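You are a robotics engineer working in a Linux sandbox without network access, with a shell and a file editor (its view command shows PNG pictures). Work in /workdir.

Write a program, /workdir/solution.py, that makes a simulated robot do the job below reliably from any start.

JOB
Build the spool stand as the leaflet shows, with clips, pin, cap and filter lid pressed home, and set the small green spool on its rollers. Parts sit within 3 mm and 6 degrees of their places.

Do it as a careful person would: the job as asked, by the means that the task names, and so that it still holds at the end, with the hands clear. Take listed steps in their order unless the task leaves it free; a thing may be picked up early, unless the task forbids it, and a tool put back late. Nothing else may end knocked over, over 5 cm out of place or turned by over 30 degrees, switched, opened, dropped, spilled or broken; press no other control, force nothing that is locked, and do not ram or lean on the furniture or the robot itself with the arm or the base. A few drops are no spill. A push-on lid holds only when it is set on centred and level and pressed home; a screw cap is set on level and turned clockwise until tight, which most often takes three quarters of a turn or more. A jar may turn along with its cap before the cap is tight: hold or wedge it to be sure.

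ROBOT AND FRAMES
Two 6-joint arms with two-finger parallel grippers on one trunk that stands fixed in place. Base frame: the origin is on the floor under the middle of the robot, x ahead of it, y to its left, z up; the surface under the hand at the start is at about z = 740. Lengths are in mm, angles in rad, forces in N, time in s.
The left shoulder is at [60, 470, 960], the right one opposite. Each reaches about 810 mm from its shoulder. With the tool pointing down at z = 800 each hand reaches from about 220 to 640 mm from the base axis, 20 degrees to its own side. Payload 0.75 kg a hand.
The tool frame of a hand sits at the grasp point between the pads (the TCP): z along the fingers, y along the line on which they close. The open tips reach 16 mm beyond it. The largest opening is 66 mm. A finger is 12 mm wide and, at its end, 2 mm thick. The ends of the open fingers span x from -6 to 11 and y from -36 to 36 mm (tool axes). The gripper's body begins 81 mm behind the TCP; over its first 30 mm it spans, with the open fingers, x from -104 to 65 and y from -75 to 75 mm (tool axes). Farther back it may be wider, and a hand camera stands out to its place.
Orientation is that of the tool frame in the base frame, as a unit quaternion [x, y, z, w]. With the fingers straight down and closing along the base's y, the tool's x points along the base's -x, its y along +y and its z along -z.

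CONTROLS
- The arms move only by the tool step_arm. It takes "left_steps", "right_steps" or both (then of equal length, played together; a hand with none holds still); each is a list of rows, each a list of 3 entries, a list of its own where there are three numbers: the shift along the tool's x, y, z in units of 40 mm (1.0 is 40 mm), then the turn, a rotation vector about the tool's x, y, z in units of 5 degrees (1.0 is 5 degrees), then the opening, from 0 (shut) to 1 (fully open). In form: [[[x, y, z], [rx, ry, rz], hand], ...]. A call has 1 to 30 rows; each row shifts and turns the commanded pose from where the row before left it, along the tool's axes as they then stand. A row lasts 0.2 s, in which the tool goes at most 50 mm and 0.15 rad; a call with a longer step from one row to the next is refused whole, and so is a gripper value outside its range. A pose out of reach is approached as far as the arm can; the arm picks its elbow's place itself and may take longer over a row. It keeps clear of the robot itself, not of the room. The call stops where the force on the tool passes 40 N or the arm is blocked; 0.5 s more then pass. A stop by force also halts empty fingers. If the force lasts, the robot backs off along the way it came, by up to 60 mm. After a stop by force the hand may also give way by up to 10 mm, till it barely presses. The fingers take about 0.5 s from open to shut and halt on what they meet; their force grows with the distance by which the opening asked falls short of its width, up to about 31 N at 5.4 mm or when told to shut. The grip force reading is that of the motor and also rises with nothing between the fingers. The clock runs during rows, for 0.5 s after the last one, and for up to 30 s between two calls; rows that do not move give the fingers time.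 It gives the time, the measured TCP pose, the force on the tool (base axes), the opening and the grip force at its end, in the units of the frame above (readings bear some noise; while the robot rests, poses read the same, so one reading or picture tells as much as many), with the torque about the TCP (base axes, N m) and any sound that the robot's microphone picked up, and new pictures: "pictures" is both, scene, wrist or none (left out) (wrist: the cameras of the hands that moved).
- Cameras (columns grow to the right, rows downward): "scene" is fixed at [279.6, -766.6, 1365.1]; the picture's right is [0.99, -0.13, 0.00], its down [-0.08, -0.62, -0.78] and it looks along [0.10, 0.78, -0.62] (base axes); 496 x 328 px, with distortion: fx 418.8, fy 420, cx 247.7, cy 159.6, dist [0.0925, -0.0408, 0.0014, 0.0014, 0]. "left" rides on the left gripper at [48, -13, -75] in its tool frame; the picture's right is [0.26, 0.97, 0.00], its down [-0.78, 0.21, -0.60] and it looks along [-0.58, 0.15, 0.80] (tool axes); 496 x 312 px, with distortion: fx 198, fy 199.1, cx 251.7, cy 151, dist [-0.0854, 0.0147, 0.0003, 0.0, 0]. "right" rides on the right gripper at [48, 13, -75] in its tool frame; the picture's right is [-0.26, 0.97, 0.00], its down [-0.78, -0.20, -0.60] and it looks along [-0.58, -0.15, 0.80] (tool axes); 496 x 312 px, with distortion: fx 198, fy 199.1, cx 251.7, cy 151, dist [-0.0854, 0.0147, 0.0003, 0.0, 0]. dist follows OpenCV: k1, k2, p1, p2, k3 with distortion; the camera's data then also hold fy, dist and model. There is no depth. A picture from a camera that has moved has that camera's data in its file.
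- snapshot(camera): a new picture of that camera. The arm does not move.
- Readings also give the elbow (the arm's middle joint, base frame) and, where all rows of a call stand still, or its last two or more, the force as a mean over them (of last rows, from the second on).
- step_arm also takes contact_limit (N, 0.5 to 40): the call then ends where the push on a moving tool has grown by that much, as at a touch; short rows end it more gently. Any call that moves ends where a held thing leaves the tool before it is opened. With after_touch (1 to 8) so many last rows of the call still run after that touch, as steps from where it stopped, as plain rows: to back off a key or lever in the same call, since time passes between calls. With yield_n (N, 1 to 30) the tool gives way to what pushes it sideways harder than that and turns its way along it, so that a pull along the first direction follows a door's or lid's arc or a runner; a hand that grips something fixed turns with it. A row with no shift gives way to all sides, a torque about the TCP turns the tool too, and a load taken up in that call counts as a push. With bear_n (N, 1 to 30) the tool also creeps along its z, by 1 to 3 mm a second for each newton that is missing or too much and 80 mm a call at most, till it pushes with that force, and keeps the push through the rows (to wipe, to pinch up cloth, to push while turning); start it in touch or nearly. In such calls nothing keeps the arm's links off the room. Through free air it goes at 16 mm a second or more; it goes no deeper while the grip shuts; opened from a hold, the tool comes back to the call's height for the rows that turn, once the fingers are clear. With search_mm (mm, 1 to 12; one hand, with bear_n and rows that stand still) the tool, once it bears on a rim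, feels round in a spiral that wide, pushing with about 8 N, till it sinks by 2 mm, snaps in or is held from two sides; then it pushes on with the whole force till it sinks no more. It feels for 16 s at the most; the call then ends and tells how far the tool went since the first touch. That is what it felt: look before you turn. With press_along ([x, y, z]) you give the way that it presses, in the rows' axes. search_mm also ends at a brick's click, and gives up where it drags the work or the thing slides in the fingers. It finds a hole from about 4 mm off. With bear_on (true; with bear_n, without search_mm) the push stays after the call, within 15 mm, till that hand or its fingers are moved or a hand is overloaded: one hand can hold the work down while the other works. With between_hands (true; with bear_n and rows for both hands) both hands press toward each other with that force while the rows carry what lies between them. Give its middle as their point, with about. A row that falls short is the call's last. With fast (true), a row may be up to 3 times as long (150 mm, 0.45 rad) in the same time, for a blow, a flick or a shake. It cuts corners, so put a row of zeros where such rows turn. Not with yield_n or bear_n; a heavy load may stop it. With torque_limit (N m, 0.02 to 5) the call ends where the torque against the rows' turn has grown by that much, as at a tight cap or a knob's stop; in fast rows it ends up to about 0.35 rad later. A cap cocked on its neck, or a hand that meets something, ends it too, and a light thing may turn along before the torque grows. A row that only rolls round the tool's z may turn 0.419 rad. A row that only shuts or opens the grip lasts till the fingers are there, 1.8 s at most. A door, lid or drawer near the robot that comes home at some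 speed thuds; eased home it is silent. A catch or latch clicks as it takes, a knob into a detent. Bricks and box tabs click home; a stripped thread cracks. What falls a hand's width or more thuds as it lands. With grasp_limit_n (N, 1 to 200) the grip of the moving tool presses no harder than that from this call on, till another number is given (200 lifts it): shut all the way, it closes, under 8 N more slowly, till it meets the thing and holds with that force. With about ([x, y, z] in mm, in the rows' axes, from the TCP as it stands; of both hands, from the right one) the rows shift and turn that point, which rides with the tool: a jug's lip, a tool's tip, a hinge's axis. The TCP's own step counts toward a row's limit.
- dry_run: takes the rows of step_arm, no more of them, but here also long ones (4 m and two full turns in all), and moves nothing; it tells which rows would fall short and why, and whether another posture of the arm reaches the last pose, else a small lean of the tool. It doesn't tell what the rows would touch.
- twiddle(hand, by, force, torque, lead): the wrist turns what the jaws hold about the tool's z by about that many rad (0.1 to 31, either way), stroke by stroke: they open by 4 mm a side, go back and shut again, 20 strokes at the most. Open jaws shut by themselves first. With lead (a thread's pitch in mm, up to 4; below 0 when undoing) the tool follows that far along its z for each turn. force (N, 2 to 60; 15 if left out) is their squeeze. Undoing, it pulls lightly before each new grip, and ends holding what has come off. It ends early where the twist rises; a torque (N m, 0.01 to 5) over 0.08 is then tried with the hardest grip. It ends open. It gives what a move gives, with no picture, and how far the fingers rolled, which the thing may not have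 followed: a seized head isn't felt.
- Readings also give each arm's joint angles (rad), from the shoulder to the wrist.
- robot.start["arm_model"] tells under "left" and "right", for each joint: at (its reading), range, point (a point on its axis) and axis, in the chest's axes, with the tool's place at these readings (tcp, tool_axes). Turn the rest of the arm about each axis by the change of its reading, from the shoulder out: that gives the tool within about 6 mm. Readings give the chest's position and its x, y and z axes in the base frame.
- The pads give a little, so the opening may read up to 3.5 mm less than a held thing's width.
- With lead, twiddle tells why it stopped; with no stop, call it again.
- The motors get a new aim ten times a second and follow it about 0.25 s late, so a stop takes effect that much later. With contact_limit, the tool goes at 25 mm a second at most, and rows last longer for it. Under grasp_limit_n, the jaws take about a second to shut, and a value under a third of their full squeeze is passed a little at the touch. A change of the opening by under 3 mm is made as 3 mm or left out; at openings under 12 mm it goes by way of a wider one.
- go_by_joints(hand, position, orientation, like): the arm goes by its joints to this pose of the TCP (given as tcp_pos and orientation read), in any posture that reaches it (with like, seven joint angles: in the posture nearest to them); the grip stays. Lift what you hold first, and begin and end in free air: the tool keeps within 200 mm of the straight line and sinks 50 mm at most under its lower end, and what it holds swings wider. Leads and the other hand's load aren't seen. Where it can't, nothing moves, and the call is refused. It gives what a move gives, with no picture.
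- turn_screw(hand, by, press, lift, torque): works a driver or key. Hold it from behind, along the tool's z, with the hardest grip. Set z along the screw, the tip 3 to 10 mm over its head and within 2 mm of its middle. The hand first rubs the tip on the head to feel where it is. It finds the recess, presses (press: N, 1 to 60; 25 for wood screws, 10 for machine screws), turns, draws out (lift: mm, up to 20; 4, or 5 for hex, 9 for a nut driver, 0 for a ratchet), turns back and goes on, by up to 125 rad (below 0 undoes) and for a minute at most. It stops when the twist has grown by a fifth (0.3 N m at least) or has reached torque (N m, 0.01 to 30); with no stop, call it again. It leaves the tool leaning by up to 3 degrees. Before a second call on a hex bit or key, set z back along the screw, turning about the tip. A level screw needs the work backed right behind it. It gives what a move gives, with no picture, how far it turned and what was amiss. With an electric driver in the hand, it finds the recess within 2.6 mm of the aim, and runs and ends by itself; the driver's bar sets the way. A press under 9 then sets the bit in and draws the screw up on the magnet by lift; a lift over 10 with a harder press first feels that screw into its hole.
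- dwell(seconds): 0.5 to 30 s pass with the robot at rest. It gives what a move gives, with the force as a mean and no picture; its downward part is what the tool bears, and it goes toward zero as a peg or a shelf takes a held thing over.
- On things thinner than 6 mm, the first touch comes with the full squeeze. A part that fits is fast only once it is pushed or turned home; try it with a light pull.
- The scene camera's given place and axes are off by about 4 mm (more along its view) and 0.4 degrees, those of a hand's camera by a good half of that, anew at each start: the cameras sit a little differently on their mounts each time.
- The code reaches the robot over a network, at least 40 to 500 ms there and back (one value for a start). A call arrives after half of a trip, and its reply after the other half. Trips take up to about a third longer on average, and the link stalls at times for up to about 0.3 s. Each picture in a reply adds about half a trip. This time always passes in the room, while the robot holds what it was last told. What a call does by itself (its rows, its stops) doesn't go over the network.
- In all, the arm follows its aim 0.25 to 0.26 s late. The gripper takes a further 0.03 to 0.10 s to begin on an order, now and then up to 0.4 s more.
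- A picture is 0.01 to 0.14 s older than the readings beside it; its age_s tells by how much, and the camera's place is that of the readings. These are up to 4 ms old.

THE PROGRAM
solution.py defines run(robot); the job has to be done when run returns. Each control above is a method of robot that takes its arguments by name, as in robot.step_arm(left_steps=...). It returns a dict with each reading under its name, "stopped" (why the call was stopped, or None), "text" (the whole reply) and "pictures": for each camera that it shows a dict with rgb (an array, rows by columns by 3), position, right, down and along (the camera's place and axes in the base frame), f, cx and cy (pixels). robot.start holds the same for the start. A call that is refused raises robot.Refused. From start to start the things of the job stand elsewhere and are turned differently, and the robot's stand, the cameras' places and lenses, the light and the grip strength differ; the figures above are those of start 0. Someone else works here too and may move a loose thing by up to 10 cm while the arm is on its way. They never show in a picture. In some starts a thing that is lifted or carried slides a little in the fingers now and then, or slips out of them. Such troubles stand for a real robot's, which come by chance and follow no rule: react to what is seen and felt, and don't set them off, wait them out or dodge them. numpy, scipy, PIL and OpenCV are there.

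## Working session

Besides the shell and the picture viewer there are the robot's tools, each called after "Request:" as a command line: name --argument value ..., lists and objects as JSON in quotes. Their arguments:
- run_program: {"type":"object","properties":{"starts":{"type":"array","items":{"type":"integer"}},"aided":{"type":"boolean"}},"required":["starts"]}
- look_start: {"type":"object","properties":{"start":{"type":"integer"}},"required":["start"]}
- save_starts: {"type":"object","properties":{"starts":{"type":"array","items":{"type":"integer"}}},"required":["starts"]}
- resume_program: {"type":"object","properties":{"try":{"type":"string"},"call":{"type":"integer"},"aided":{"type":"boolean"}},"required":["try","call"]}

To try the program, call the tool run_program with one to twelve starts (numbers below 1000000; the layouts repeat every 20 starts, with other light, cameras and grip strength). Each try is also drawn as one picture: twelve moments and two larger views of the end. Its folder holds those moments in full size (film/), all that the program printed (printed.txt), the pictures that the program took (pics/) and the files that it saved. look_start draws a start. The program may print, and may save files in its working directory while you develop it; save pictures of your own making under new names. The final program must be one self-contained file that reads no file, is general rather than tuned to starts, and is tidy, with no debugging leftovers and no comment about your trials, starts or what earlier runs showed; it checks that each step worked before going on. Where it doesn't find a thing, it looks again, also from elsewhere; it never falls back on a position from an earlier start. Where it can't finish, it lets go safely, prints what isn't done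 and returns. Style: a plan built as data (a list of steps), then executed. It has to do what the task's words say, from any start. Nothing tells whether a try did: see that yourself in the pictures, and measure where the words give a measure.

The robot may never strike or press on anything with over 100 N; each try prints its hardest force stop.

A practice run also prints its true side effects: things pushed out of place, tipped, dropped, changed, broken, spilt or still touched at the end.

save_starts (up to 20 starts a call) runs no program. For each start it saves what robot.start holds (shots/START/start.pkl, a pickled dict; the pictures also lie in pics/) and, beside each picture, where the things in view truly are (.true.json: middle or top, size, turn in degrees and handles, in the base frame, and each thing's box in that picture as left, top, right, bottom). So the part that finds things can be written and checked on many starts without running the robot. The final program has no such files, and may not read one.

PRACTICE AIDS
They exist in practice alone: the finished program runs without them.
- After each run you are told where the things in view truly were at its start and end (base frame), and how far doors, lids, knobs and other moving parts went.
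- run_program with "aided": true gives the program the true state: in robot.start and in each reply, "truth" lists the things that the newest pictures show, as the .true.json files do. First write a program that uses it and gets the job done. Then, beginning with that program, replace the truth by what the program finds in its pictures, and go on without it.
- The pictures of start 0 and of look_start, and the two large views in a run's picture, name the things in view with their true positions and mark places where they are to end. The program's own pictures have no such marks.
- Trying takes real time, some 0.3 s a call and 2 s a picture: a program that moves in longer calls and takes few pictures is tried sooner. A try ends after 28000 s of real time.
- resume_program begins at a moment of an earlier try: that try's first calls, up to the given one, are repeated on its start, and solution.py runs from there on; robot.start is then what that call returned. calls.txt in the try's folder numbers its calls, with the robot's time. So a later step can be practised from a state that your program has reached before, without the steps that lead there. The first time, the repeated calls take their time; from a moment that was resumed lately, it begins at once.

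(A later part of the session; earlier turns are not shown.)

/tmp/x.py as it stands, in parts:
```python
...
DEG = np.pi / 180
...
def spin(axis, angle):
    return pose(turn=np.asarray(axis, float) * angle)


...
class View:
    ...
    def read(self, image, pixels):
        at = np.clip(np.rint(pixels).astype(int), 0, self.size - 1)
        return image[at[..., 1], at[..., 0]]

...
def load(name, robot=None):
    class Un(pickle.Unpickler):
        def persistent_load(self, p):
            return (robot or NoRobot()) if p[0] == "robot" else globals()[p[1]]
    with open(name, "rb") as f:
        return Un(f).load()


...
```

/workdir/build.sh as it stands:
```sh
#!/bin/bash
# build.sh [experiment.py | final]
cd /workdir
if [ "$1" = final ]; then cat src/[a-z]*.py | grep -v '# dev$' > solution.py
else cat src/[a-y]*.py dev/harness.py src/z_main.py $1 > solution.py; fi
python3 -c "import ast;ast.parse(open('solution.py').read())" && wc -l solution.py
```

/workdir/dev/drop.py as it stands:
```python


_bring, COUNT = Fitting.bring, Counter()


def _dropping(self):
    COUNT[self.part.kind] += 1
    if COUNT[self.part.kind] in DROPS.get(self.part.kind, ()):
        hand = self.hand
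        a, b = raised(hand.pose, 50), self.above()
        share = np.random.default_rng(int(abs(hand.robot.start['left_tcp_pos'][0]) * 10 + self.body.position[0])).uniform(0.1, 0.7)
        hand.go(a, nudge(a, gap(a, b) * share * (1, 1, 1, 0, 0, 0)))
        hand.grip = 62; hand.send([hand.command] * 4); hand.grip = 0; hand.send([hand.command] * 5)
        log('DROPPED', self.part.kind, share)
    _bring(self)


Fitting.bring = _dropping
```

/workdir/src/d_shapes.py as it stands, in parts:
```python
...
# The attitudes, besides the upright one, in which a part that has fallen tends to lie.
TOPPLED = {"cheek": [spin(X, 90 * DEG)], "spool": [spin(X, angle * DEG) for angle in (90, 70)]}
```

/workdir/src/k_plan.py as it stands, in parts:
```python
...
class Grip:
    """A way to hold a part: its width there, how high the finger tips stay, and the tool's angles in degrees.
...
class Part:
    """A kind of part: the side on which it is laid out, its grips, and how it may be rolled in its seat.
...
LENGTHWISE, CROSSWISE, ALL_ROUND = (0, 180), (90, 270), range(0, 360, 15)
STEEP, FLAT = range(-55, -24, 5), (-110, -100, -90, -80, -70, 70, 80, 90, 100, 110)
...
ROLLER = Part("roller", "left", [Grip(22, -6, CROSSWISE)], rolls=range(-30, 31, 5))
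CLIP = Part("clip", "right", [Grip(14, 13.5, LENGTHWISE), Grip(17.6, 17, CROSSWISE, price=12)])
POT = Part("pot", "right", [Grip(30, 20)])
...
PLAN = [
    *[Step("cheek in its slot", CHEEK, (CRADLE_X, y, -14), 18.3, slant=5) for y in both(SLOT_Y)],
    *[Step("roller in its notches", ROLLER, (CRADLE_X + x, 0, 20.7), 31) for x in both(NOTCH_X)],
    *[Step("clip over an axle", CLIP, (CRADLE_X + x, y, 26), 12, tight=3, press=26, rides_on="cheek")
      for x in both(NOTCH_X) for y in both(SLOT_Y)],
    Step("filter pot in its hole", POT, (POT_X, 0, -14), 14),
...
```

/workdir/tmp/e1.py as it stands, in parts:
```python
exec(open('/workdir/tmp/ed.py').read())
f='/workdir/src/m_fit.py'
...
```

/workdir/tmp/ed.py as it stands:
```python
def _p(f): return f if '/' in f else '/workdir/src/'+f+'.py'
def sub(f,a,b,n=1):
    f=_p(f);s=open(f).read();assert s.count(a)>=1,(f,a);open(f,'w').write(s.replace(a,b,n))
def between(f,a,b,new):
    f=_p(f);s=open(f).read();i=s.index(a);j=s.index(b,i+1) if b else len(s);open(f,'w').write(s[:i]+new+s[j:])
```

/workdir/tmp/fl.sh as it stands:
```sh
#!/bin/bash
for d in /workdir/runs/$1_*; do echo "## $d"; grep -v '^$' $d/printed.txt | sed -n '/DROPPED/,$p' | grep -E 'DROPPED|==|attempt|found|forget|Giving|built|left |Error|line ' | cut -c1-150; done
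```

View /workdir/tmp/o.png

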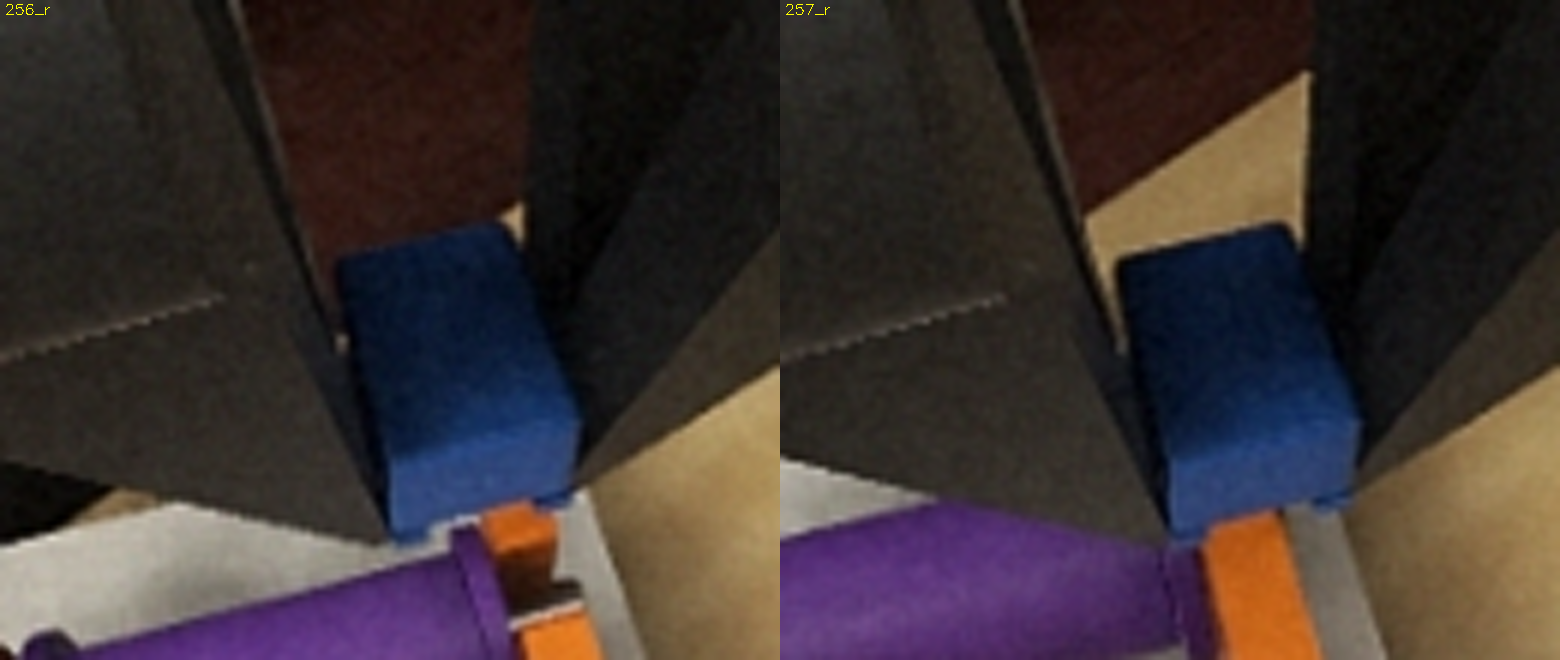

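```bash
cd /workdir && python3 - <<'EOF'
exec(open('/workdir/tmp/ed.py').read())
sub('d_shapes','''TOPPLED = {"cheek": [spin(X, 90 * DEG)], "spool": [spin(X, angle * DEG) for angle in (90, 70)]}''',
'''TOPPLED = {"cheek": [spin(X, 90 * DEG)], "clip": [spin(axis, 90 * DEG) for axis in (X, Y)],
           "spool": [spin(X, angle * DEG) for angle in (90, 70)]}''')
sub('k_plan','''CLIP = Part("clip", "right", [Grip(14, 13.5, LENGTHWISE), Grip(17.6, 17, CROSSWISE, price=12)])''',
'''CLIP = Part("clip", "right", [Grip(14, 13.5, LENGTHWISE), Grip(17.6, 17, CROSSWISE, price=12)],
            *[[Grip(width, 18, yaws, leans=leans, deeper=2, room=12) for width, yaws in ((14, LENGTHWISE), (17.6, CROSSWISE))]
              for leans in (STEEP, FLAT)])''')
EOF
cat > tmp/d2.py <<'EOF'
DROPS = {"clip": (1,)}
PLAN[:] = [s for s in PLAN if s.part.kind in ("cheek", "roller", "clip")]
EOF
./build.sh "dev/drop.py tmp/d2.py"; grep -n "def downward" -A6 src/*.py; grep -n "def within_reach" -A12 src/f_arm.py
```

```text
2349 solution.py
src/f_arm.py:56:def downward(yaw, lean=0.0):
src/f_arm.py-57-    """The tool pointing down with its camera looking along yaw, its tips leaning that way."""
src/f_arm.py-58-    return spin(Z, yaw) @ spin(Y, np.pi - lean)
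src/f_arm.py-59-
src/f_arm.py-60-
50:def within_reach(side, T, spare=JOINT_SPARE):
51-    """Whether the arm takes this pose with something to spare at each joint."""
52-    q = joints_for(side, T)
53-    return bool(((q > JOINT_RANGES[:, 0] + spare) & (q < JOINT_RANGES[:, 1] - spare)).all())
54-
55-
56-def downward(yaw, lean=0.0):
57-    """The tool pointing down with its camera looking along yaw, its tips leaning that way."""
58-    return spin(Z, yaw) @ spin(Y, np.pi - lean)
59-
60-
```

Request:
run_program --starts '[400,401,402,405]' --aided true

```text
start 400: the program ran to its end; ended at 390 s after 170 calls; force stops 0; side effects: none; picture: runs/058_start400/film.png
truly, at the start (base frame, mm): spool stand base middle [432.0, 56.0, 750.0], turned 91.0 degrees; side cheek middle [369.0, 394.0, 770.0], turned -84.0 degrees; spool roller middle [399.0, 308.0, 758.0], turned -84.0 degrees; side cheek middle [429.0, 400.0, 770.0], turned -84.0 degrees; spool roller middle [405.0, 253.0, 758.0], turned -84.0 degrees; filter pot middle [434.0, -185.0, 761.0], turned -75.0 degrees; filter wad middle [452.0, -253.0, 759.0], turned -75.0 degrees; guide pulley middle [524.0, -234.0, 751.0], turned -75.0 degrees; small green spool middle [519.0, 357.0, 814.0], turned -84.0 degrees; axle clip middle [360.0, -199.0, 756.0], turned -75.0 degrees; axle clip middle [374.0, -252.0, 756.0], turned -75.0 degrees; axle clip middle [388.0, -305.0, 756.0], turned -75.0 degrees; axle clip middle [402.0, -358.0, 756.0], turned -75.0 degrees; filter lid middle [471.0, -325.0, 752.0], turned -75.0 degrees; pulley pin middle [507.0, -166.0, 764.0], turned -75.0 degrees; pin cap middle [543.0, -306.0, 751.0], turned -75.0 degrees
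truly, at the end (base frame, mm): spool stand base middle [422.0, -14.0, 750.0], turned -25.0 degrees; side cheek middle [364.0, -25.0, 772.0], turned -25.0 degrees; spool roller middle [344.0, 22.0, 780.0], turned -25.0 degrees; side cheek middle [393.0, 36.0, 772.0], turned 155.0 degrees; spool roller middle [413.0, -11.0, 780.0], turned 155.0 degrees; filter pot middle [432.0, -186.0, 761.0], turned -75.0 degrees; filter wad middle [450.0, -253.0, 759.0], turned -75.0 degrees; guide pulley middle [522.0, -235.0, 751.0], turned -75.0 degrees; small green spool middle [519.0, 357.0, 814.0], turned -84.0 degrees; axle clip middle [399.0, -41.0, 798.0], turned 155.0 degrees; axle clip middle [358.0, 52.0, 798.0], turned -25.0 degrees; axle clip middle [427.0, 20.0, 798.0], turned -25.0 degrees; axle clip middle [330.0, -10.0, 798.0], turned 155.0 degrees; filter lid middle [468.0, -326.0, 752.0], turned -75.0 degrees; pin cap middle [541.0, -307.0, 751.0], turned -75.0 degrees; spool stand parts tray middle [460.0, 349.0, 746.0], turned -84.0 degrees

start 401: the program ran to its end; ended at 803 s after 432 calls; force stops 0; side effects: none; picture: runs/058_start401/film.png
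truly, at the start (base frame, mm): spool stand base middle [476.0, 100.0, 750.0], turned -74.0 degrees; side cheek middle [331.0, 474.0, 770.0], turned -85.0 degrees; spool roller middle [359.0, 387.0, 758.0], turned -85.0 degrees; side cheek middle [391.0, 479.0, 770.0], turned -85.0 degrees; spool roller middle [364.0, 332.0, 758.0], turned -85.0 degrees; filter pot middle [389.0, -148.0, 761.0], turned -75.0 degrees; filter wad middle [407.0, -215.0, 759.0], turned -75.0 degrees; guide pulley middle [480.0, -195.0, 751.0], turned -75.0 degrees; small green spool middle [481.0, 434.0, 814.0], turned -85.0 degrees; axle clip middle [315.0, -163.0, 756.0], turned -75.0 degrees; axle clip middle [330.0, -216.0, 756.0], turned -75.0 degrees; axle clip middle [344.0, -269.0, 756.0], turned -75.0 degrees; axle clip middle [359.0, -322.0, 756.0], turned -75.0 degrees; filter lid middle [427.0, -287.0, 752.0], turned -75.0 degrees; pulley pin middle [461.0, -128.0, 764.0], turned -75.0 degrees; pin cap middle [500.0, -267.0, 751.0], turned -75.0 degrees
truly, at the end (base frame, mm): spool stand base middle [361.0, 30.0, 750.0], turned -28.0 degrees; side cheek middle [303.0, 22.0, 772.0], turned -28.0 degrees; spool roller middle [286.0, 70.0, 780.0], turned -28.0 degrees; side cheek middle [335.0, 82.0, 772.0], turned 152.0 degrees; spool roller middle [353.0, 34.0, 780.0], turned 151.0 degrees; filter pot middle [386.0, -150.0, 761.0], turned -74.0 degrees; filter wad middle [406.0, -218.0, 759.0], turned -74.0 degrees; guide pulley middle [478.0, -197.0, 751.0], turned -74.0 degrees; small green spool middle [481.0, 434.0, 814.0], turned -85.0 degrees; axle clip middle [269.0, 40.0, 798.0], turned -28.0 degrees; axle clip middle [337.0, 4.0, 798.0], turned 152.0 degrees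; axle clip middle [369.0, 64.0, 798.0], turned -28.0 degrees; axle clip middle [302.0, 100.0, 798.0], turned -28.0 degrees; filter lid middle [427.0, -290.0, 752.0], turned -74.0 degrees; pulley pin middle [459.0, -130.0, 764.0], turned -74.0 degrees; pin cap middle [499.0, -269.0, 751.0], turned -74.0 degrees

start 402: the program ran to its end; ended at 465 s after 225 calls; force stops 0; side effects: none; picture: runs/058_start402/film.png
truly, at the start (base frame, mm): spool stand base middle [427.0, 53.0, 750.0], turned 108.0 degrees; side cheek middle [290.0, 416.0, 770.0], turned -85.0 degrees; spool roller middle [317.0, 329.0, 758.0], turned -85.0 degrees; side cheek middle [350.0, 421.0, 770.0], turned -85.0 degrees; spool roller middle [322.0, 274.0, 758.0], turned -85.0 degrees; filter pot middle [350.0, -186.0, 761.0], turned -94.0 degrees; filter wad middle [345.0, -256.0, 759.0], turned -94.0 degrees; guide pulley middle [420.0, -261.0, 751.0], turned -94.0 degrees; small green spool middle [439.0, 375.0, 814.0], turned -85.0 degrees; axle clip middle [275.0, -177.0, 756.0], turned -94.0 degrees; axle clip middle [272.0, -231.0, 756.0], turned -94.0 degrees; axle clip middle [268.0, -286.0, 756.0], turned -94.0 degrees; axle clip middle [265.0, -341.0, 756.0], turned -94.0 degrees; filter lid middle [341.0, -331.0, 752.0], turned -94.0 degrees; pulley pin middle [425.0, -191.0, 764.0], turned -94.0 degrees; pin cap middle [415.0, -336.0, 751.0], turned -94.0 degrees
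truly, at the end (base frame, mm): spool stand base middle [334.0, 4.0, 750.0], turned -17.0 degrees; side cheek middle [278.0, -15.0, 772.0], turned -17.0 degrees; spool roller middle [252.0, 29.0, 780.0], turned -17.0 degrees; side cheek middle [298.0, 50.0, 772.0], turned 163.0 degrees; spool roller middle [324.0, 6.0, 780.0], turned 163.0 degrees; filter pot middle [350.0, -187.0, 761.0], turned -94.0 degrees; filter wad middle [346.0, -257.0, 759.0], turned -93.0 degrees; guide pulley middle [421.0, -262.0, 751.0], turned -93.0 degrees; small green spool middle [439.0, 376.0, 814.0], turned -86.0 degrees; axle clip middle [242.0, -4.0, 799.0], turned 163.0 degrees; axle clip middle [335.0, 39.0, 798.0], turned -17.0 degrees; axle clip middle [262.0, 62.0, 798.0], turned 161.0 degrees; axle clip middle [315.0, -26.0, 798.0], turned 161.0 degrees; filter lid middle [341.0, -332.0, 752.0], turned -94.0 degrees; pulley pin middle [425.0, -192.0, 764.0], turned -93.0 degrees; pin cap middle [416.0, -337.0, 751.0], turned -93.0 degrees

start 405: the program ran to its end; ended at 580 s after 248 calls; force stops 4, the hardest at 43 N; side effects: none; picture: runs/058_start405/film.png
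truly, at the start (base frame, mm): spool stand base middle [409.0, 137.0, 750.0], turned -95.0 degrees; side cheek middle [311.0, 520.0, 770.0], turned -86.0 degrees; spool roller middle [337.0, 432.0, 758.0], turned -86.0 degrees; side cheek middle [371.0, 524.0, 770.0], turned -86.0 degrees; spool roller middle [341.0, 378.0, 758.0], turned -86.0 degrees; filter pot middle [420.0, -88.0, 761.0], turned -87.0 degrees; filter wad middle [424.0, -158.0, 759.0], turned -87.0 degrees; guide pulley middle [498.0, -154.0, 751.0], turned -87.0 degrees; small green spool middle [460.0, 476.0, 814.0], turned -86.0 degrees; axle clip middle [345.0, -87.0, 756.0], turned -87.0 degrees; axle clip middle [348.0, -142.0, 756.0], turned -87.0 degrees; axle clip middle [350.0, -197.0, 756.0], turned -87.0 degrees; axle clip middle [353.0, -252.0, 756.0], turned -87.0 degrees; filter lid middle [427.0, -233.0, 752.0], turned -87.0 degrees; pulley pin middle [495.0, -84.0, 764.0], turned -87.0 degrees; pin cap middle [502.0, -229.0, 751.0], turned -87.0 degrees
truly, at the end (base frame, mm): spool stand base middle [370.0, 22.0, 750.0], turned -6.0 degrees; side cheek middle [319.0, -7.0, 772.0], turned 174.0 degrees; spool roller middle [285.0, 32.0, 780.0], turned -6.0 degrees; side cheek middle [327.0, 61.0, 772.0], turned 174.0 degrees; spool roller middle [361.0, 24.0, 780.0], turned 174.0 degrees; filter pot middle [420.0, -91.0, 761.0], turned -87.0 degrees; filter wad middle [424.0, -161.0, 759.0], turned -87.0 degrees; guide pulley middle [498.0, -157.0, 751.0], turned -87.0 degrees; small green spool middle [460.0, 476.0, 814.0], turned -86.0 degrees; axle clip middle [309.0, 9.0, 767.0], turned -107.0 degrees; axle clip middle [364.0, 57.0, 798.0], turned -7.0 degrees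; axle clip middle [289.0, 65.0, 798.0], turned 173.0 degrees; axle clip middle [357.0, -11.0, 798.0], turned 173.0 degrees; filter lid middle [427.0, -236.0, 752.0], turned -87.0 degrees; pulley pin middle [495.0, -87.0, 764.0], turned -87.0 degrees; pin cap middle [502.0, -232.0, 751.0], turned -87.0 degrees
```

```bash
cd /workdir && ./build.sh final >/dev/null; tmp/fl.sh 058 | cut -c1-130
```

```text
## /workdir/runs/058_start400
100 DROPPED clip 0.6895231491194337
104 forget clip [428.4  20.8 829.8]
clip over an axle, attempt 1: the part is not in the fingers
105 found clip [419.  -95.6 739.7] 0.97 0.66
107 == clip over an axle right price 53 lean 10/10*
108 found clip [ 391.9 -301.7  743.4] 1.00 0.94
121 left True 1.00 [-0.5 -0.1 0.4 | 1.1 -0.0 0.1] snapped
121 == clip over an axle right price 52 lean 10/10*
122 found clip [ 376.8 -248.3  743.6] 1.00 0.94
135 left True 1.00 [-0.2 -0.1 0.3 | 0.9 0.5 0.5] snapped
135 == clip over an axle right price 22 lean 0/0
136 found clip [ 363.3 -195.1  744.1] 1.00 0.96
151 left True 0.97 [-0.7 0.3 -0.7 | 0.0 1.2 -0.3] snapped
151 == clip over an axle right price 23 lean 2/0
152 found clip [419.6 -97.  740.2] 0.94 0.83
168 left True 0.96 [-0.6 0.0 -0.5 | 0.2 1.6 0.0] snapped
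The spool stand is built and the spool is on its rollers.
## /workdir/runs/058_start401
123 DROPPED clip 0.5572227006228828
127 forget clip [306.6  92.6 828.5]
clip over an axle, attempt 1: the part is not in the fingers
128 found clip [326.6 -88.5 740.5] 0.97 0.71
129 == clip over an axle left price 37 lean 13/15
131 found clip [327.6 -89.1 738.8] 1.00 0.86
144 left True 0.96 [-0.1 0.3 -0.2 | -0.6 1.0 -0.1] snapped
144 == clip over an axle right price 49 lean 10/10*
146 found clip [ 341.5 -274.4  743.4] 1.00 0.94
161 left True 0.96 [-0.1 0.4 0.1 | 1.2 -0.1 -0.3] snapped
161 == clip over an axle right price 22 lean 0/0
162 found clip [ 315.9 -167.5  744.3] 0.98 0.94
clip over an axle, attempt 1: the part does not go home
259 == clip over an axle right price 22 lean 0/0
260 found clip [ 317.4 -167.3  744.1] 0.90 0.94
clip over an axle, attempt 2: the part does not go home
309 == clip over an axle right price 22 lean 1/0
310 found clip [ 316.  -168.8  743.5] 1.00 0.96
365 left True 0.86 [2.6 0.6 4.7 | 0.1 -1.2 -0.9] snapped
365 == clip over an axle right price 22 lean 0/0
366 found clip [ 331.  -222.9  743. ] 1.00 0.94
clip over an axle, attempt 1: the part does not go home
415 == clip over an axle right price 22 lean 1/0
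416 found clip [ 331.  -223.1  743.4] 1.00 0.95
430 left True 0.87 [-0.8 -0.6 0.1 | -0.4 0.3 0.4] snapped
The spool stand is built and the spool is on its rollers.
## /workdir/runs/058_start402
129 DROPPED clip 0.6249486203828748
133 forget clip [346.   33.8 830.9]
clip over an axle, attempt 1: the part is not in the fingers
134 found clip [306.5 -97.4 750.4] 1.00 0.77
135 == clip over an axle right price 25 lean 0/0
136 found clip [ 280.5 -234.   742.2] 1.00 0.93
152 left True 0.97 [1.0 0.9 -0.7 | 0.7 -1.3 -0.4] snapped
152 == clip over an axle right price 23 lean 0/0
153 found clip [ 275.7 -289.3  743.4] 1.00 0.93
167 left True 0.91 [0.3 0.3 -2.5 | 1.2 0.4 -1.4] snapped
167 == clip over an axle right price 22 lean 0/0
168 found clip [ 270.9 -343.5  742.6] 0.97 0.94
188 left True 0.97 [-0.9 0.4 -0.4 | 0.6 1.0 -1.3] snapped
188 == clip over an axle right price 47 lean 11/10*
189 found clip [ 308.1 -101.4  750.6] 1.00 0.82
203 == clip over an axle left price 110 lean 60/30*
223 left True 0.84 [-0.8 0.1 -2.5 | 3.8 2.2 0.0] snapped
The spool stand is built and the spool is on its rollers.
## /workdir/runs/058_start405
119 DROPPED clip 0.6914960470582386
123 forget clip [368.9  45.9 831.6]
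clip over an axle, attempt 1: the part is not in the fingers
124 found clip [316.8   5.7 744. ] 0.82 0.75
127 == clip over an axle right price 38 lean 10/10
128 found clip [ 353.7 -145.7  742. ] 1.00 0.93
141 left True 0.96 [0.7 0.4 3.9 | -1.5 1.4 -0.2] snapped
141 == clip over an axle right price 25 lean 0/0
142 found clip [ 355.6 -200.2  743.5] 1.00 0.95
157 left True 1.00 [-1.0 0.6 -0.9 | -0.4 1.6 -1.4] snapped
157 == clip over an axle right price 21 lean 0/0
158 found clip [ 358.5 -255.4  743.7] 1.00 0.94
172 left True 0.87 [-0.6 -0.3 0.2 | -1.2 0.3 0.1] snapped
172 == clip over an axle left price 135 lean 0/0
174 found clip [310.8 -12.9 760.8] 0.82 0.78
clip over an axle, attempt 1: the part is not as it was
175 == clip over an axle left price 167 lean 12/10*
176 found clip [315.5   2.1 745.8] 0.90 0.62
clip over an axle, attempt 2: the part is not as it was
177 == clip over an axle left price 126 lean 2/0*
178 found clip [316.5   1.4 748.6] 0.83 0.78
183 forget clip [317.3   0.1 748. ]
clip over an axle, attempt 3: the fingers do not get round the part
184 found clip [318.6   1.8 743.6] 0.88 0.79
186 == clip over an axle right price 152 lean 0/0*
187 found clip [316.3   4.1 747.9] 1.00 0.87
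193 forget clip [316.2   4.  747.1]
clip over an axle, attempt 4: the fingers do not get round the part
197 found clip [318.1   4.9 745. ] 0.82 0.75
198 == clip over an axle right price 151 lean 0/0*
199 found clip [316.    5.4 747.6] 1.00 0.81
206 forget clip [316.1   5.1 747.6]
clip over an axle, attempt 5: the fingers do not get round the part
210 found clip [318.7   5.2 745.1] 0.77 0.75
211 == clip over an axle right price 151 lean 1/0*
212 found clip [316.5   5.6 747.3] 1.00 0.81
218 forget clip [316.8   5.6 747.9]
clip over an axle, attempt 6: the fingers do not get round the part
221 found clip [317.7   7.5 745.4] 1.00 0.66
222 == clip over an axle left price 154 lean 0/0*
224 found clip [317.3   4.4 747.5] 0.84 0.83
233 forget clip [319.8  -2.2 747.3]
clip over an axle, attempt 7: the part is not in the fingers
234 found clip [314.8   2.2 746.4] 1.00 0.76
236 == clip over an axle left price 149 lean 1/0*
238 found clip [313.9   3.1 749.4] 0.87 0.79
246 forget clip [313.9   3.1 749.4]
clip over an axle, attempt 8: the part is not in the fingers
Giving up: the part is not in the fingers. Not done: clip over an axle.
```

```bash
cd /workdir && awk '$1>=161 && $1<=262' runs/058_start401/printed.txt | cut -c1-120; cat tmp/tr.py
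```

```text
161 left True 0.96 [-0.1 0.4 0.1 | 1.2 -0.1 -0.3] snapped
161 == clip over an axle right price 22 lean 0/0
162 found clip [ 315.9 -167.5  744.3] 0.98 0.94
162 hover True 0.85 [1.6 -0.2 0.3 | 0.2 -2.5 -0.6]
163 around True 0.83 [-1.9 4.6 -2.9 | 0.5 2.5 1.9]
166 shut 13.2 27.1 True 0.87 [0.7 0.7 -0.2 | -0.3 0.3 0.1]
168 seat 1.00 0.86 [0.5 -1.2 43.2 | -0.3 0.4 -0.2]
168 load 0.80 [-0.7 -0.6 0.4 | -0.6 -0.3 0.5]
169 seat 1.00 0.66 [-1.4 -0.0 17.6 | -0.1 -0.1 0.2]
170 try 8.5 [-2.3 1.6 5.4 | 0.2 -0.0 0.1] [0.9 5.2 5.2] 
171 press 8 [-3.8 -0.6 -1.1 | -0.3 0.2 0.1] [-3.2 -4.6  8. ] 
172 press 14 [-2.6 1.2 -1.6 | 0.4 0.0 0.2] [-2.7 -4.7 16.7] 
173 press 20 [-2.5 1.5 -1.8 | 0.4 0.0 0.2] [-2.7 -3.4 19. ] 
174 press 26 [-2.4 1.4 -1.9 | 0.3 -0.1 0.1] [-4.  -5.8 25.2] 
175 ease [-2.4 1.8 1.9 | 0.1 -0.0 0.0] [-1.3 -3.1 -5. ] 
176 seat 1.00 0.69 [-3.8 -0.2 39.5 | -0.2 0.2 0.1]
176 load 0.84 [-0.5 -0.6 0.3 | -0.5 -0.0 0.6]
177 seat 1.00 0.73 [-0.2 -1.6 17.8 | -0.1 0.0 0.1]
178 try 8.5 [0.4 -0.4 7.7 | -0.0 -0.1 0.0] [-0.5 -1.1  5.6] 
179 try 5.5 [1.1 0.6 7.8 | 0.3 -0.2 0.0] [-2.5 -3.5 10.9] 
180 try 5.5 [1.2 0.5 7.8 | 0.3 -0.3 -0.2] [-3.3 -8.9  9.2] 
181 ease [2.5 1.3 12.0 | 0.3 -0.5 -0.2] [ 0.9  0.  -5.4] 
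182 seat 1.00 0.69 [0.4 0.8 44.9 | -0.1 -0.0 0.1]
182 load 0.85 [-0.5 -0.6 0.3 | -0.3 0.1 0.8]
183 seat 1.00 0.68 [0.9 -1.5 20.7 | 0.1 -0.2 0.1]
184 try 8.5 [1.3 0.1 7.9 | 0.2 -0.1 -0.0] [0.3 0.2 6.3] 
185 try 5.5 [1.8 1.4 7.7 | 0.5 -0.2 -0.0] [ 1.5  4.4 11.9] 
186 try 5.5 [1.5 1.0 7.7 | 0.4 -0.2 -0.1] [ 1.1  1.6 11.5] 
187 ease [1.5 0.2 10.2 | 0.2 -0.1 -0.1] [ 0.   0.2 -5.6] 
188 seat 1.00 0.78 [0.6 -0.3 40.3 | -0.2 0.2 -0.1]
188 load 0.79 [-0.6 -0.6 0.3 | -0.3 -0.0 0.8]
189 seat 1.00 0.73 [1.3 0.3 20.4 | 0.1 -0.2 -0.2]
190 try 8.5 [-1.1 0.3 7.4 | 0.0 0.0 -0.3] [-1.  -4.7  5.3] 
191 try 5.5 [-0.5 1.5 7.4 | 0.2 -0.1 -0.2] [ 1.7  2.1 11.2] 
192 try 5.5 [-0.7 1.4 7.3 | 0.3 -0.2 0.1] [ 0.5  0.6 12.2] 
193 ease [-0.9 1.1 13.6 | 0.3 -0.2 0.1] [-0.3 -0.5 -4.5] 
194 seat 1.00 0.70 [-0.2 1.2 46.0 | -0.0 -0.1 0.1]
194 load 0.89 [-0.1 -0.7 -0.1 | -0.1 0.5 0.8]
195 seat 1.00 0.82 [-0.6 -0.1 18.2 | 0.3 -0.1 -0.2]
196 try 8.5 [-0.2 -0.8 7.3 | -0.0 -0.1 0.0] [ -4.3 -12.9   4.2] 
197 try 5.5 [1.0 1.4 7.5 | 0.4 -0.2 0.0] [-2.2 -3.5  8.3] 
198 try 5.5 [0.1 -0.0 7.2 | 0.0 0.0 0.0] [ -3.9 -10.4  10.7] 
199 ease [-0.8 -1.4 12.5 | -0.2 -0.1 0.0] [ 1.4  1.6 -5.6] 
200 seat 1.00 0.85 [-0.4 0.1 41.3 | -0.1 0.1 0.0]
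200 load 0.93 [-0.3 -0.7 -0.1 | -0.2 0.2 0.9]
201 seat 1.00 0.87 [-0.2 1.7 18.8 | 0.0 0.1 0.0]
202 try 8.5 [1.2 2.0 7.1 | -0.2 -0.1 0.2] [0.8 1.2 3.4] 
203 try 5.5 [2.1 3.6 6.8 | 0.4 -0.3 0.1] [ 2.5  9.4 10.4] 
204 try 5.5 [1.5 3.0 6.9 | 0.4 -0.2 -0.0] [ 4.3 11.9  3.7] 
205 ease [1.2 2.0 12.8 | 0.3 -0.2 -0.0] [ 0.1  0.  -5.3] 
206 seat 1.00 0.81 [0.3 0.5 42.3 | -0.1 0.1 -0.0]
206 load 0.88 [-0.3 -0.7 -0.1 | -0.1 0.1 1.0]
207 seat 1.00 0.84 [0.2 -1.0 19.8 | 0.1 -0.2 -0.1]
208 try 8.5 [-0.7 0.0 7.4 | 0.2 -0.1 0.1] [0.1 2.4 2.9] 
209 try 5.5 [-0.7 -0.2 6.9 | 0.2 -0.1 0.2] [-3.9 -7.6  8.2] 
210 try 5.5 [-0.1 0.4 6.9 | 0.3 -0.1 0.2] [-2.5 -2.9 10.7] 
211 ease [0.2 1.1 13.3 | 0.3 -0.1 0.1] [ 0.9  1.7 -5.1] 
212 seat 1.00 0.78 [-0.9 -1.0 44.0 | 0.0 0.0 0.1]
212 load 0.86 [-0.3 -0.7 -0.0 | -0.1 0.0 1.0]
213 seat 1.00 0.86 [2.4 -0.5 20.2 | -0.0 -0.2 0.3]
214 try 8.5 [2.7 -1.7 6.2 | -0.1 -0.0 -0.3] [0.5 1.9 5.2] 
215 try 5.5 [3.5 -0.1 6.3 | 0.3 -0.1 -0.3] [ 3.8  8.1 10. ] 
216 try 5.5 [3.3 -0.4 6.2 | 0.3 -0.2 -0.2] [ 2.4  5.4 11.3] 
217 ease [3.6 0.1 12.8 | 0.1 -0.1 0.1] [-0.3 -0.1 -4.1] 
218 seat 1.00 0.76 [2.0 -1.0 43.9 | 0.1 0.1 -0.1]
218 load 0.88 [-0.4 -0.7 0.0 | -0.0 -0.0 0.9]
219 seat 1.00 0.91 [-1.5 0.9 20.1 | 0.1 -0.1 -0.2]
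220 try 8.5 [-3.4 1.1 6.3 | -0.1 -0.1 -0.1] [1.2 1.5 3.6] 
221 try 5.5 [-4.4 0.2 -1.3 | -0.2 0.3 0.2] [-2.3 -5.6  2. ] 
222 press 8 [-0.5 -0.2 -3.1 | 0.0 0.1 0.1] [-3.1 -5.2  8.3] 
223 press 14 [-0.8 -0.6 -3.0 | -0.1 0.0 -0.2] [2.5 7.1 4.9] 
224 press 20 [-1.3 -1.2 -3.3 | -0.3 0.2 -0.0] [-4.1 -8.2 12.1] 
225 press 26 [-1.2 -1.1 -3.3 | -0.2 0.2 -0.0] [-1.8 -2.5 12.9] 
226 ease [-3.4 1.6 4.5 | 0.1 -0.0 0.1] [ 3.9 12.4 -3.7] 
227 seat 1.00 0.62 [-3.3 1.3 42.8 | -0.4 0.3 0.1]
227 load 0.88 [-0.4 -0.7 -0.0 | -0.0 -0.1 0.9]
228 seat 0.97 0.74 [2.5 0.4 18.9 | -0.0 -0.1 -0.0]
229 try 8.5 [2.1 1.1 6.0 | 0.2 0.0 -0.0] [1.6 2.8 2.7] 
230 try 5.5 [3.0 2.1 5.6 | 0.4 -0.4 0.1] [0.5 1.1 6.9] 
231 try 5.5 [3.0 2.1 5.5 | 0.4 -0.3 0.1] [ 1.2  6.5 10.3] 
232 ease [2.8 1.4 10.5 | 0.4 -0.3 0.1] [-0.5  1.  -5.4] 
233 seat 1.00 0.89 [1.3 -0.2 42.6 | 0.1 -0.0 -0.1]
233 load 0.89 [-0.5 -0.8 0.0 | 0.1 -0.2 0.9]
234 seat 1.00 0.78 [-2.7 -1.8 18.9 | -0.3 -0.0 -0.1]
235 try 8.5 [-3.0 0.1 6.7 | 0.0 0.1 0.2] [0.3 0.9 3.4] 
236 try 5.5 [-2.1 1.9 4.1 | 0.6 -0.1 0.1] [1.9 8.2 6.8] 
237 press 8 [-2.5 -0.1 -3.9 | 0.1 0.2 0.2] [0.9 3.8 7.7] 
238 press 14 [-2.2 0.3 -3.8 | -0.1 0.1 0.2] [-5.2 -9.7  8.8] 
239 press 20 [-2.2 0.7 -3.6 | 0.0 0.1 0.2] [1.3 8.7 7.9] 
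240 press 26 [-2.2 0.6 -3.7 | 0.2 0.2 0.2] [ 1.9  8.1 12.7] 
241 ease [-4.2 0.7 1.6 | 0.2 0.2 0.1] [-0.4 -0.1 -6. ] 
242 seat 1.00 0.92 [-2.3 0.7 43.8 | 0.2 -0.1 0.1]
242 load 0.86 [-0.4 -0.8 -0.0 | 0.1 -0.3 1.0]
243 seat 1.00 0.76 [2.5 -0.4 18.4 | 0.2 0.1 -0.0]
244 try 8.5 [1.0 -1.3 6.6 | 0.0 -0.0 0.0] [1.1 2.  2.8] 
245 try 5.5 [1.3 -0.6 5.1 | 0.4 -0.2 0.2] [-1.4 -2.5  8.4] 
246 press 8 [0.3 1.2 5.1 | 0.5 -0.0 -0.1] [-3.4 -5.  11.5] 
247 press 14 [0.1 0.9 4.9 | 0.1 -0.0 0.0] [-2.5 -8.7 15.6] 
248 press 20 [0.1 0.9 4.7 | 0.2 -0.1 0.0] [ 0.8  5.1 24.9] 
249 press 26 [0.2 0.8 4.4 | 0.3 0.0 0.0] [ 2.8  7.2 30.3] 
250 ease [0.2 -2.3 10.4 | 0.3 -0.1 0.0] [ 0.9  4.1 -4.8] 
255 try 2.5 [0.0 0.7 -0.2 | 0.0 -0.2 0.0] [-0.2 -0.3  5.7] 
259 == clip over an axle right price 22 lean 0/0
260 found clip [ 317.4 -167.3  744.1] 0.90 0.94
260 hover True 0.90 [0.7 -1.1 3.2 | 0.4 -2.1 -0.2]
261 around True 0.82 [-1.1 0.4 -0.2 | 1.6 1.8 0.8]
import pickle,sys,glob
for d in sorted(glob.glob(f'/workdir/runs/{sys.argv[1]}*/')):
    try: R=pickle.load(open(d+'replies.pkl','rb'))
    except Exception as e: continue
    last=None;out=[]
    for c,name,k,r in R[1:]:
        for t in r.get('truth') or []:
            if sys.argv[2] in t['name']:
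                v=(round(t['centre'][2]),t.get('tilt'))
                if v!=last: out.append(f"{c}:{v[0]}/{v[1]}");last=v
    if out: print(d[14:-1],' '.join(out[-6:]))
```

```bash
cd /workdir && python3 - <<'EOF'
import pickle,numpy as np
R=pickle.load(open('runs/058_start401/replies.pkl','rb'))
for c,name,k,r in R[1:]:
    if 160<=c<=262 and r.get('pictures'):
        T=r.get('truth') or []
        b=[t for t in T if 'stand base' in t['name']]
        if not b: continue
        b=b[0];a=np.radians(b['yaw']);Rm=np.array([[np.cos(a),np.sin(a)],[-np.sin(a),np.cos(a)]])
        out=[]
        for t in T:
            if any(n in t['name'] for n in('clip','cheek','roller')) and t['centre'][2]>765:
                p=Rm@(np.array(t['centre'][:2])-b['centre'][:2])
                out.append('%s %.1f %.1f %.0f y%.0f t%s'%(t['name'].split()[1][:2],*p,t['centre'][2],(t['yaw']-b['yaw']+90)%180-90,t['tilt']))
        if c in (161,168,169,176,177,183,189,195,201,207,213,219,228,234,243): print(c,b['centre'][:2],b['yaw'],' | '.join(out))
EOF
python3 - <<'EOF'
import cv2,numpy as np,glob
fs=[f'/workdir/runs/058_start401/v{n:04d}_clip_seat.jpg' for n in (169,177,183,195,213,219)]
ims=[cv2.resize(cv2.imread(f)[240:560,280:680],None,fx=1.3,fy=1.3) for f in fs]
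cv2.imwrite('/workdir/tmp/o.png',np.vstack([np.hstack(ims[:3]),np.hstack(ims[3:])]))
EOF
```

```text
161 [361.0, 30.0] -28.0 ch -46.6 -33.8 772 y0 t0 | ro -85.4 -1.2 780 y0 t90 | ch -47.4 33.7 772 y0 t0 | ro -8.5 -1.1 780 y0 t90 | cl -8.9 33.8 798 y0 t0 | cl -85.0 34.1 798 y0 t0
168 [361.0, 30.0] -28.0 ch -46.6 -33.8 772 y0 t0 | ro -85.4 -1.2 780 y0 t90 | ch -47.4 33.7 772 y0 t0 | ro -8.5 -1.1 780 y0 t90 | cl -80.5 -36.0 845 y0 t0 | cl -8.9 33.8 798 y0 t0 | cl -85.0 34.1 798 y0 t0
169 [361.0, 30.0] -28.0 ch -46.6 -33.8 772 y0 t0 | ro -85.4 -1.2 780 y0 t90 | ch -47.4 33.7 772 y0 t0 | ro -8.5 -1.1 780 y0 t90 | cl -82.8 -36.1 820 y1 t1 | cl -8.9 33.8 798 y0 t0 | cl -85.0 34.1 798 y0 t0
176 [361.0, 30.0] -28.0 ch -46.6 -33.8 772 y0 t2 | ro -85.0 0.1 780 y0 t90 | ch -47.4 33.7 772 y0 t0 | ro -8.5 1.1 780 y0 t90 | cl -85.0 -36.1 842 y1 t1 | cl -8.9 33.8 798 y0 t0 | cl -85.0 34.1 798 y0 t0
177 [361.0, 30.0] -28.0 ch -46.6 -33.8 772 y0 t2 | ro -85.0 0.1 780 y0 t90 | ch -47.4 33.7 772 y0 t0 | ro -8.5 1.1 780 y0 t90 | cl -81.0 -35.1 820 y1 t1 | cl -8.9 33.8 798 y0 t0 | cl -85.0 34.1 798 y0 t0
183 [361.0, 30.0] -28.0 ch -46.6 -33.8 772 y0 t2 | ro -85.0 0.1 780 y0 t90 | ch -47.4 33.7 772 y0 t1 | ro -9.4 0.7 780 y0 t90 | cl -80.1 -34.7 823 y1 t1 | cl -8.9 33.8 798 y0 t1 | cl -85.0 34.1 798 y0 t1
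189 [361.0, 30.0] -28.0 ch -46.6 -33.8 772 y0 t2 | ro -85.0 0.1 780 y0 t90 | ch -47.4 33.7 772 y0 t1 | ro -8.9 -0.2 780 y0 t90 | cl -79.7 -33.3 823 y1 t1 | cl -8.9 33.8 798 y0 t1 | cl -84.5 33.2 798 y0 t1
195 [361.0, 30.0] -28.0 ch -47.0 -32.9 772 y0 t2 | ro -85.0 0.1 780 y0 t90 | ch -47.4 33.7 772 y0 t0 | ro -8.9 -0.2 780 y0 t90 | cl -81.5 -34.2 821 y1 t1 | cl -8.9 33.8 798 y0 t0 | cl -85.0 34.1 798 y0 t0
201 [361.0, 30.0] -28.0 ch -47.5 -34.3 772 y0 t1 | ro -85.0 0.1 780 y0 t90 | ch -47.4 33.7 772 y0 t0 | ro -8.9 -0.2 780 y0 t90 | cl -82.4 -32.5 822 y1 t1 | cl -8.9 33.8 798 y0 t0 | cl -85.0 34.1 798 y0 t0
207 [361.0, 30.0] -28.0 ch -47.5 -34.3 772 y0 t1 | ro -85.9 -0.4 780 y0 t90 | ch -47.4 33.7 772 y0 t1 | ro -8.9 -0.2 780 y0 t90 | cl -81.0 -35.1 823 y1 t1 | cl -8.4 32.9 798 y0 t1 | cl -85.4 32.8 798 y0 t1
213 [361.0, 30.0] -28.0 ch -47.5 -34.3 772 y0 t0 | ro -85.0 0.1 780 y0 t90 | ch -47.4 33.7 772 y0 t1 | ro -8.9 -0.2 780 y0 t90 | cl -79.2 -34.2 824 y1 t1 | cl -8.9 33.8 798 y0 t1 | cl -84.5 33.2 798 y0 t1
219 [361.0, 30.0] -28.0 ch -47.5 -34.3 772 y0 t1 | ro -85.4 -1.2 780 y0 t90 | ch -47.4 33.7 772 y0 t1 | ro -8.9 -0.2 780 y0 t90 | cl -82.3 -34.7 824 y1 t1 | cl -8.4 32.9 798 y0 t1 | cl -85.4 32.8 798 y0 t1
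228 [361.0, 30.0] -28.0 ch -47.5 -34.3 772 y0 t0 | ro -85.4 -1.2 780 y0 t90 | ch -47.4 33.7 772 y0 t1 | ro -8.5 -1.1 780 y0 t90 | cl -78.8 -32.8 823 y1 t1 | cl -8.9 33.8 798 y0 t1 | cl -84.5 33.2 798 y0 t1
234 [361.0, 30.0] -28.0 ch -46.6 -33.8 772 y0 t1 | ro -84.5 -0.8 780 y0 t90 | ch -47.4 33.7 772 y0 t0 | ro -8.5 -1.1 780 y0 t90 | cl -81.8 -37.8 823 y1 t1 | cl -8.9 33.8 798 y0 t0 | cl -85.0 34.1 798 y0 t0
243 [361.0, 30.0] -28.0 ch -46.6 -33.8 772 y0 t1 | ro -84.5 -0.8 780 y0 t90 | ch -47.4 33.7 772 y0 t0 | ro -8.9 -0.2 780 y0 t90 | cl -78.3 -33.7 823 y1 t1 | cl -8.9 33.8 798 y0 t0 | cl -85.0 34.1 798 y0 t0
```

View /workdir/tmp/o.png

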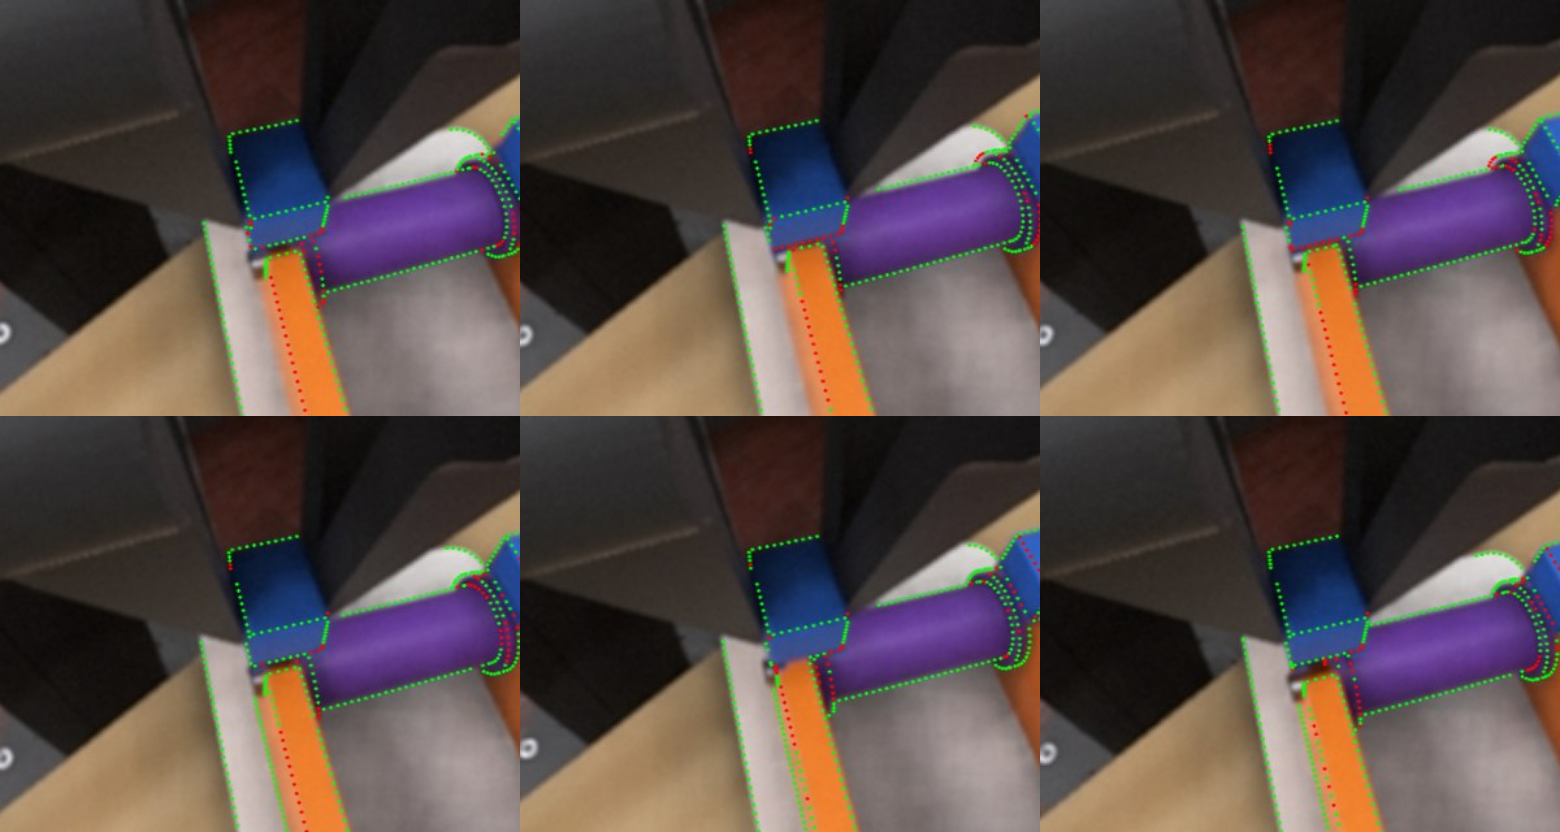

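```bash
cd /workdir && cat > tmp/depth.py <<'EOF'
import pickle,numpy as np,glob,re,sys
np.set_printoptions(precision=1,suppress=True)
SEAT={'clip':([(-47.5+x,y) for x in(38,-38) for y in(34,-34)],798.3,'clip'),'pot':([(51.5,0)],763,'filter pot'),'lid':([(51.5,0)],782,'lid'),'pin':([(100.5,0)],766,'pulley pin'),
      'pulley':([(100.5,0)],767,'guide pulley'),'cap':([(100.5,0)],783.3,'cap'),'wad':([(51.5,0)],771,'wad'),'cheek':([(-47.5,34),(-47.5,-34)],772,'cheek'),'roller':([(-85.5,0),(-9.5,0)],780.4,'roller')}
rows={}
for d in sorted(glob.glob(f'runs/{sys.argv[1]}*/')):
    R={c:r for c,_,_,r in pickle.load(open(d+'replies.pkl','rb'))[1:]}
    kind=None;seen=0
    for l in open(d+'printed.txt'):
        w=l.split()
        if len(w)<2: continue
        if w[1]=='==': kind=w[3] if w[2]=='filter' else w[2];seen=0
        if w[1]=='seat' and kind in SEAT:
            seen+=1
            if seen!=2: continue
            g=np.array([float(x) for x in re.findall(r'-?[\d.]+',l.split('[')[1])[:3]])
            r=R[int(w[0])];T=r.get('truth') or []
            b=[t for t in T if 'stand base' in t['name']]
            places,z,name=SEAT[kind]
            c=[t for t in T if name in t['name'] and t['centre'][2]>z+5]
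            if not b or not c: continue
            b=b[0];a=np.radians(b['yaw']);Rm=np.array([[np.cos(a),-np.sin(a)],[np.sin(a),np.cos(a)]])
            c=np.array(max(c,key=lambda t:t['centre'][2])['centre'])
            t=min((c-np.r_[Rm@p+b['centre'][:2],z] for p in places),key=lambda v:np.linalg.norm(v[:2]))
            cam=np.array(list(r['pictures'].values())[0]['position']);ray=c-cam;ray/=np.linalg.norm(ray)
            h=ray[:2]/np.linalg.norm(ray[:2]);e=t-g
            rows.setdefault(kind,[]).append((e[:2]@h,e[0]*-h[1]+e[1]*h[0],e[2],np.linalg.norm(ray[:2])/ray[2]*e[2]))
            if kind in sys.argv[2:]: print(d[5:-1],w[0],kind,np.array(rows[kind][-1]))
for k,v in rows.items():
    v=np.array(v);print(k,len(v),'mean',v.mean(0),'sd',v.std(0),'sd after',np.std(v[:,0]-v[:,3]).round(1))
EOF
python3 tmp/depth.py 058 clip; ls runs/048*/replies.pkl 2>/dev/null | wc -l
```

```text
058_start400 114 clip [-0.6  0.1  1.  -0.7]
058_start400 129 clip [-1.6 -0.3  1.1 -0.8]
058_start400 145 clip [-0.9 -0.4  1.2 -0.6]
058_start400 161 clip [-0.1 -1.7 -0.7  0.3]
058_start401 138 clip [ 2.5 -0.  -1.3  0.9]
058_start401 153 clip [ 0.3 -1.1  0.8 -0.6]
058_start401 169 clip [-4.2  0.2  4.1 -1.8]
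058_start401 267 clip [-4.2 -1.   6.5 -3.1]
058_start401 318 clip [-2.9  0.6  4.5 -2.5]
058_start401 373 clip [-0.1  1.4  5.4 -2.9]
058_start401 422 clip [-0.3 -0.2  3.9 -2.2]
058_start402 143 clip [-2.4  0.8  3.3 -1.7]
058_start402 159 clip [-2.3  0.2  2.8 -1.5]
058_start402 174 clip [-2.  -1.7  2.2 -1.2]
058_start402 215 clip [ 2.1 -0.4  0.7 -0.1]
058_start405 135 clip [-0.6 -0.2  0.5 -0.1]
058_start405 151 clip [-0.4  0.9  1.5 -0.8]
058_start405 165 clip [-2.5 -0.6  1.9 -1. ]
cheek 8 mean [ 0.6 -0.9  0.5 -0.2] sd [2.2 0.8 0.7 0.3] sd after 2.1
roller 8 mean [ 0.5  0.  -0.   0. ] sd [0.4 0.3 0.3 0.2] sd after 0.4
clip 18 mean [-1.1 -0.2  2.2 -1.1] sd [1.8 0.8 2.  1.1] sd after 1.3
6
```

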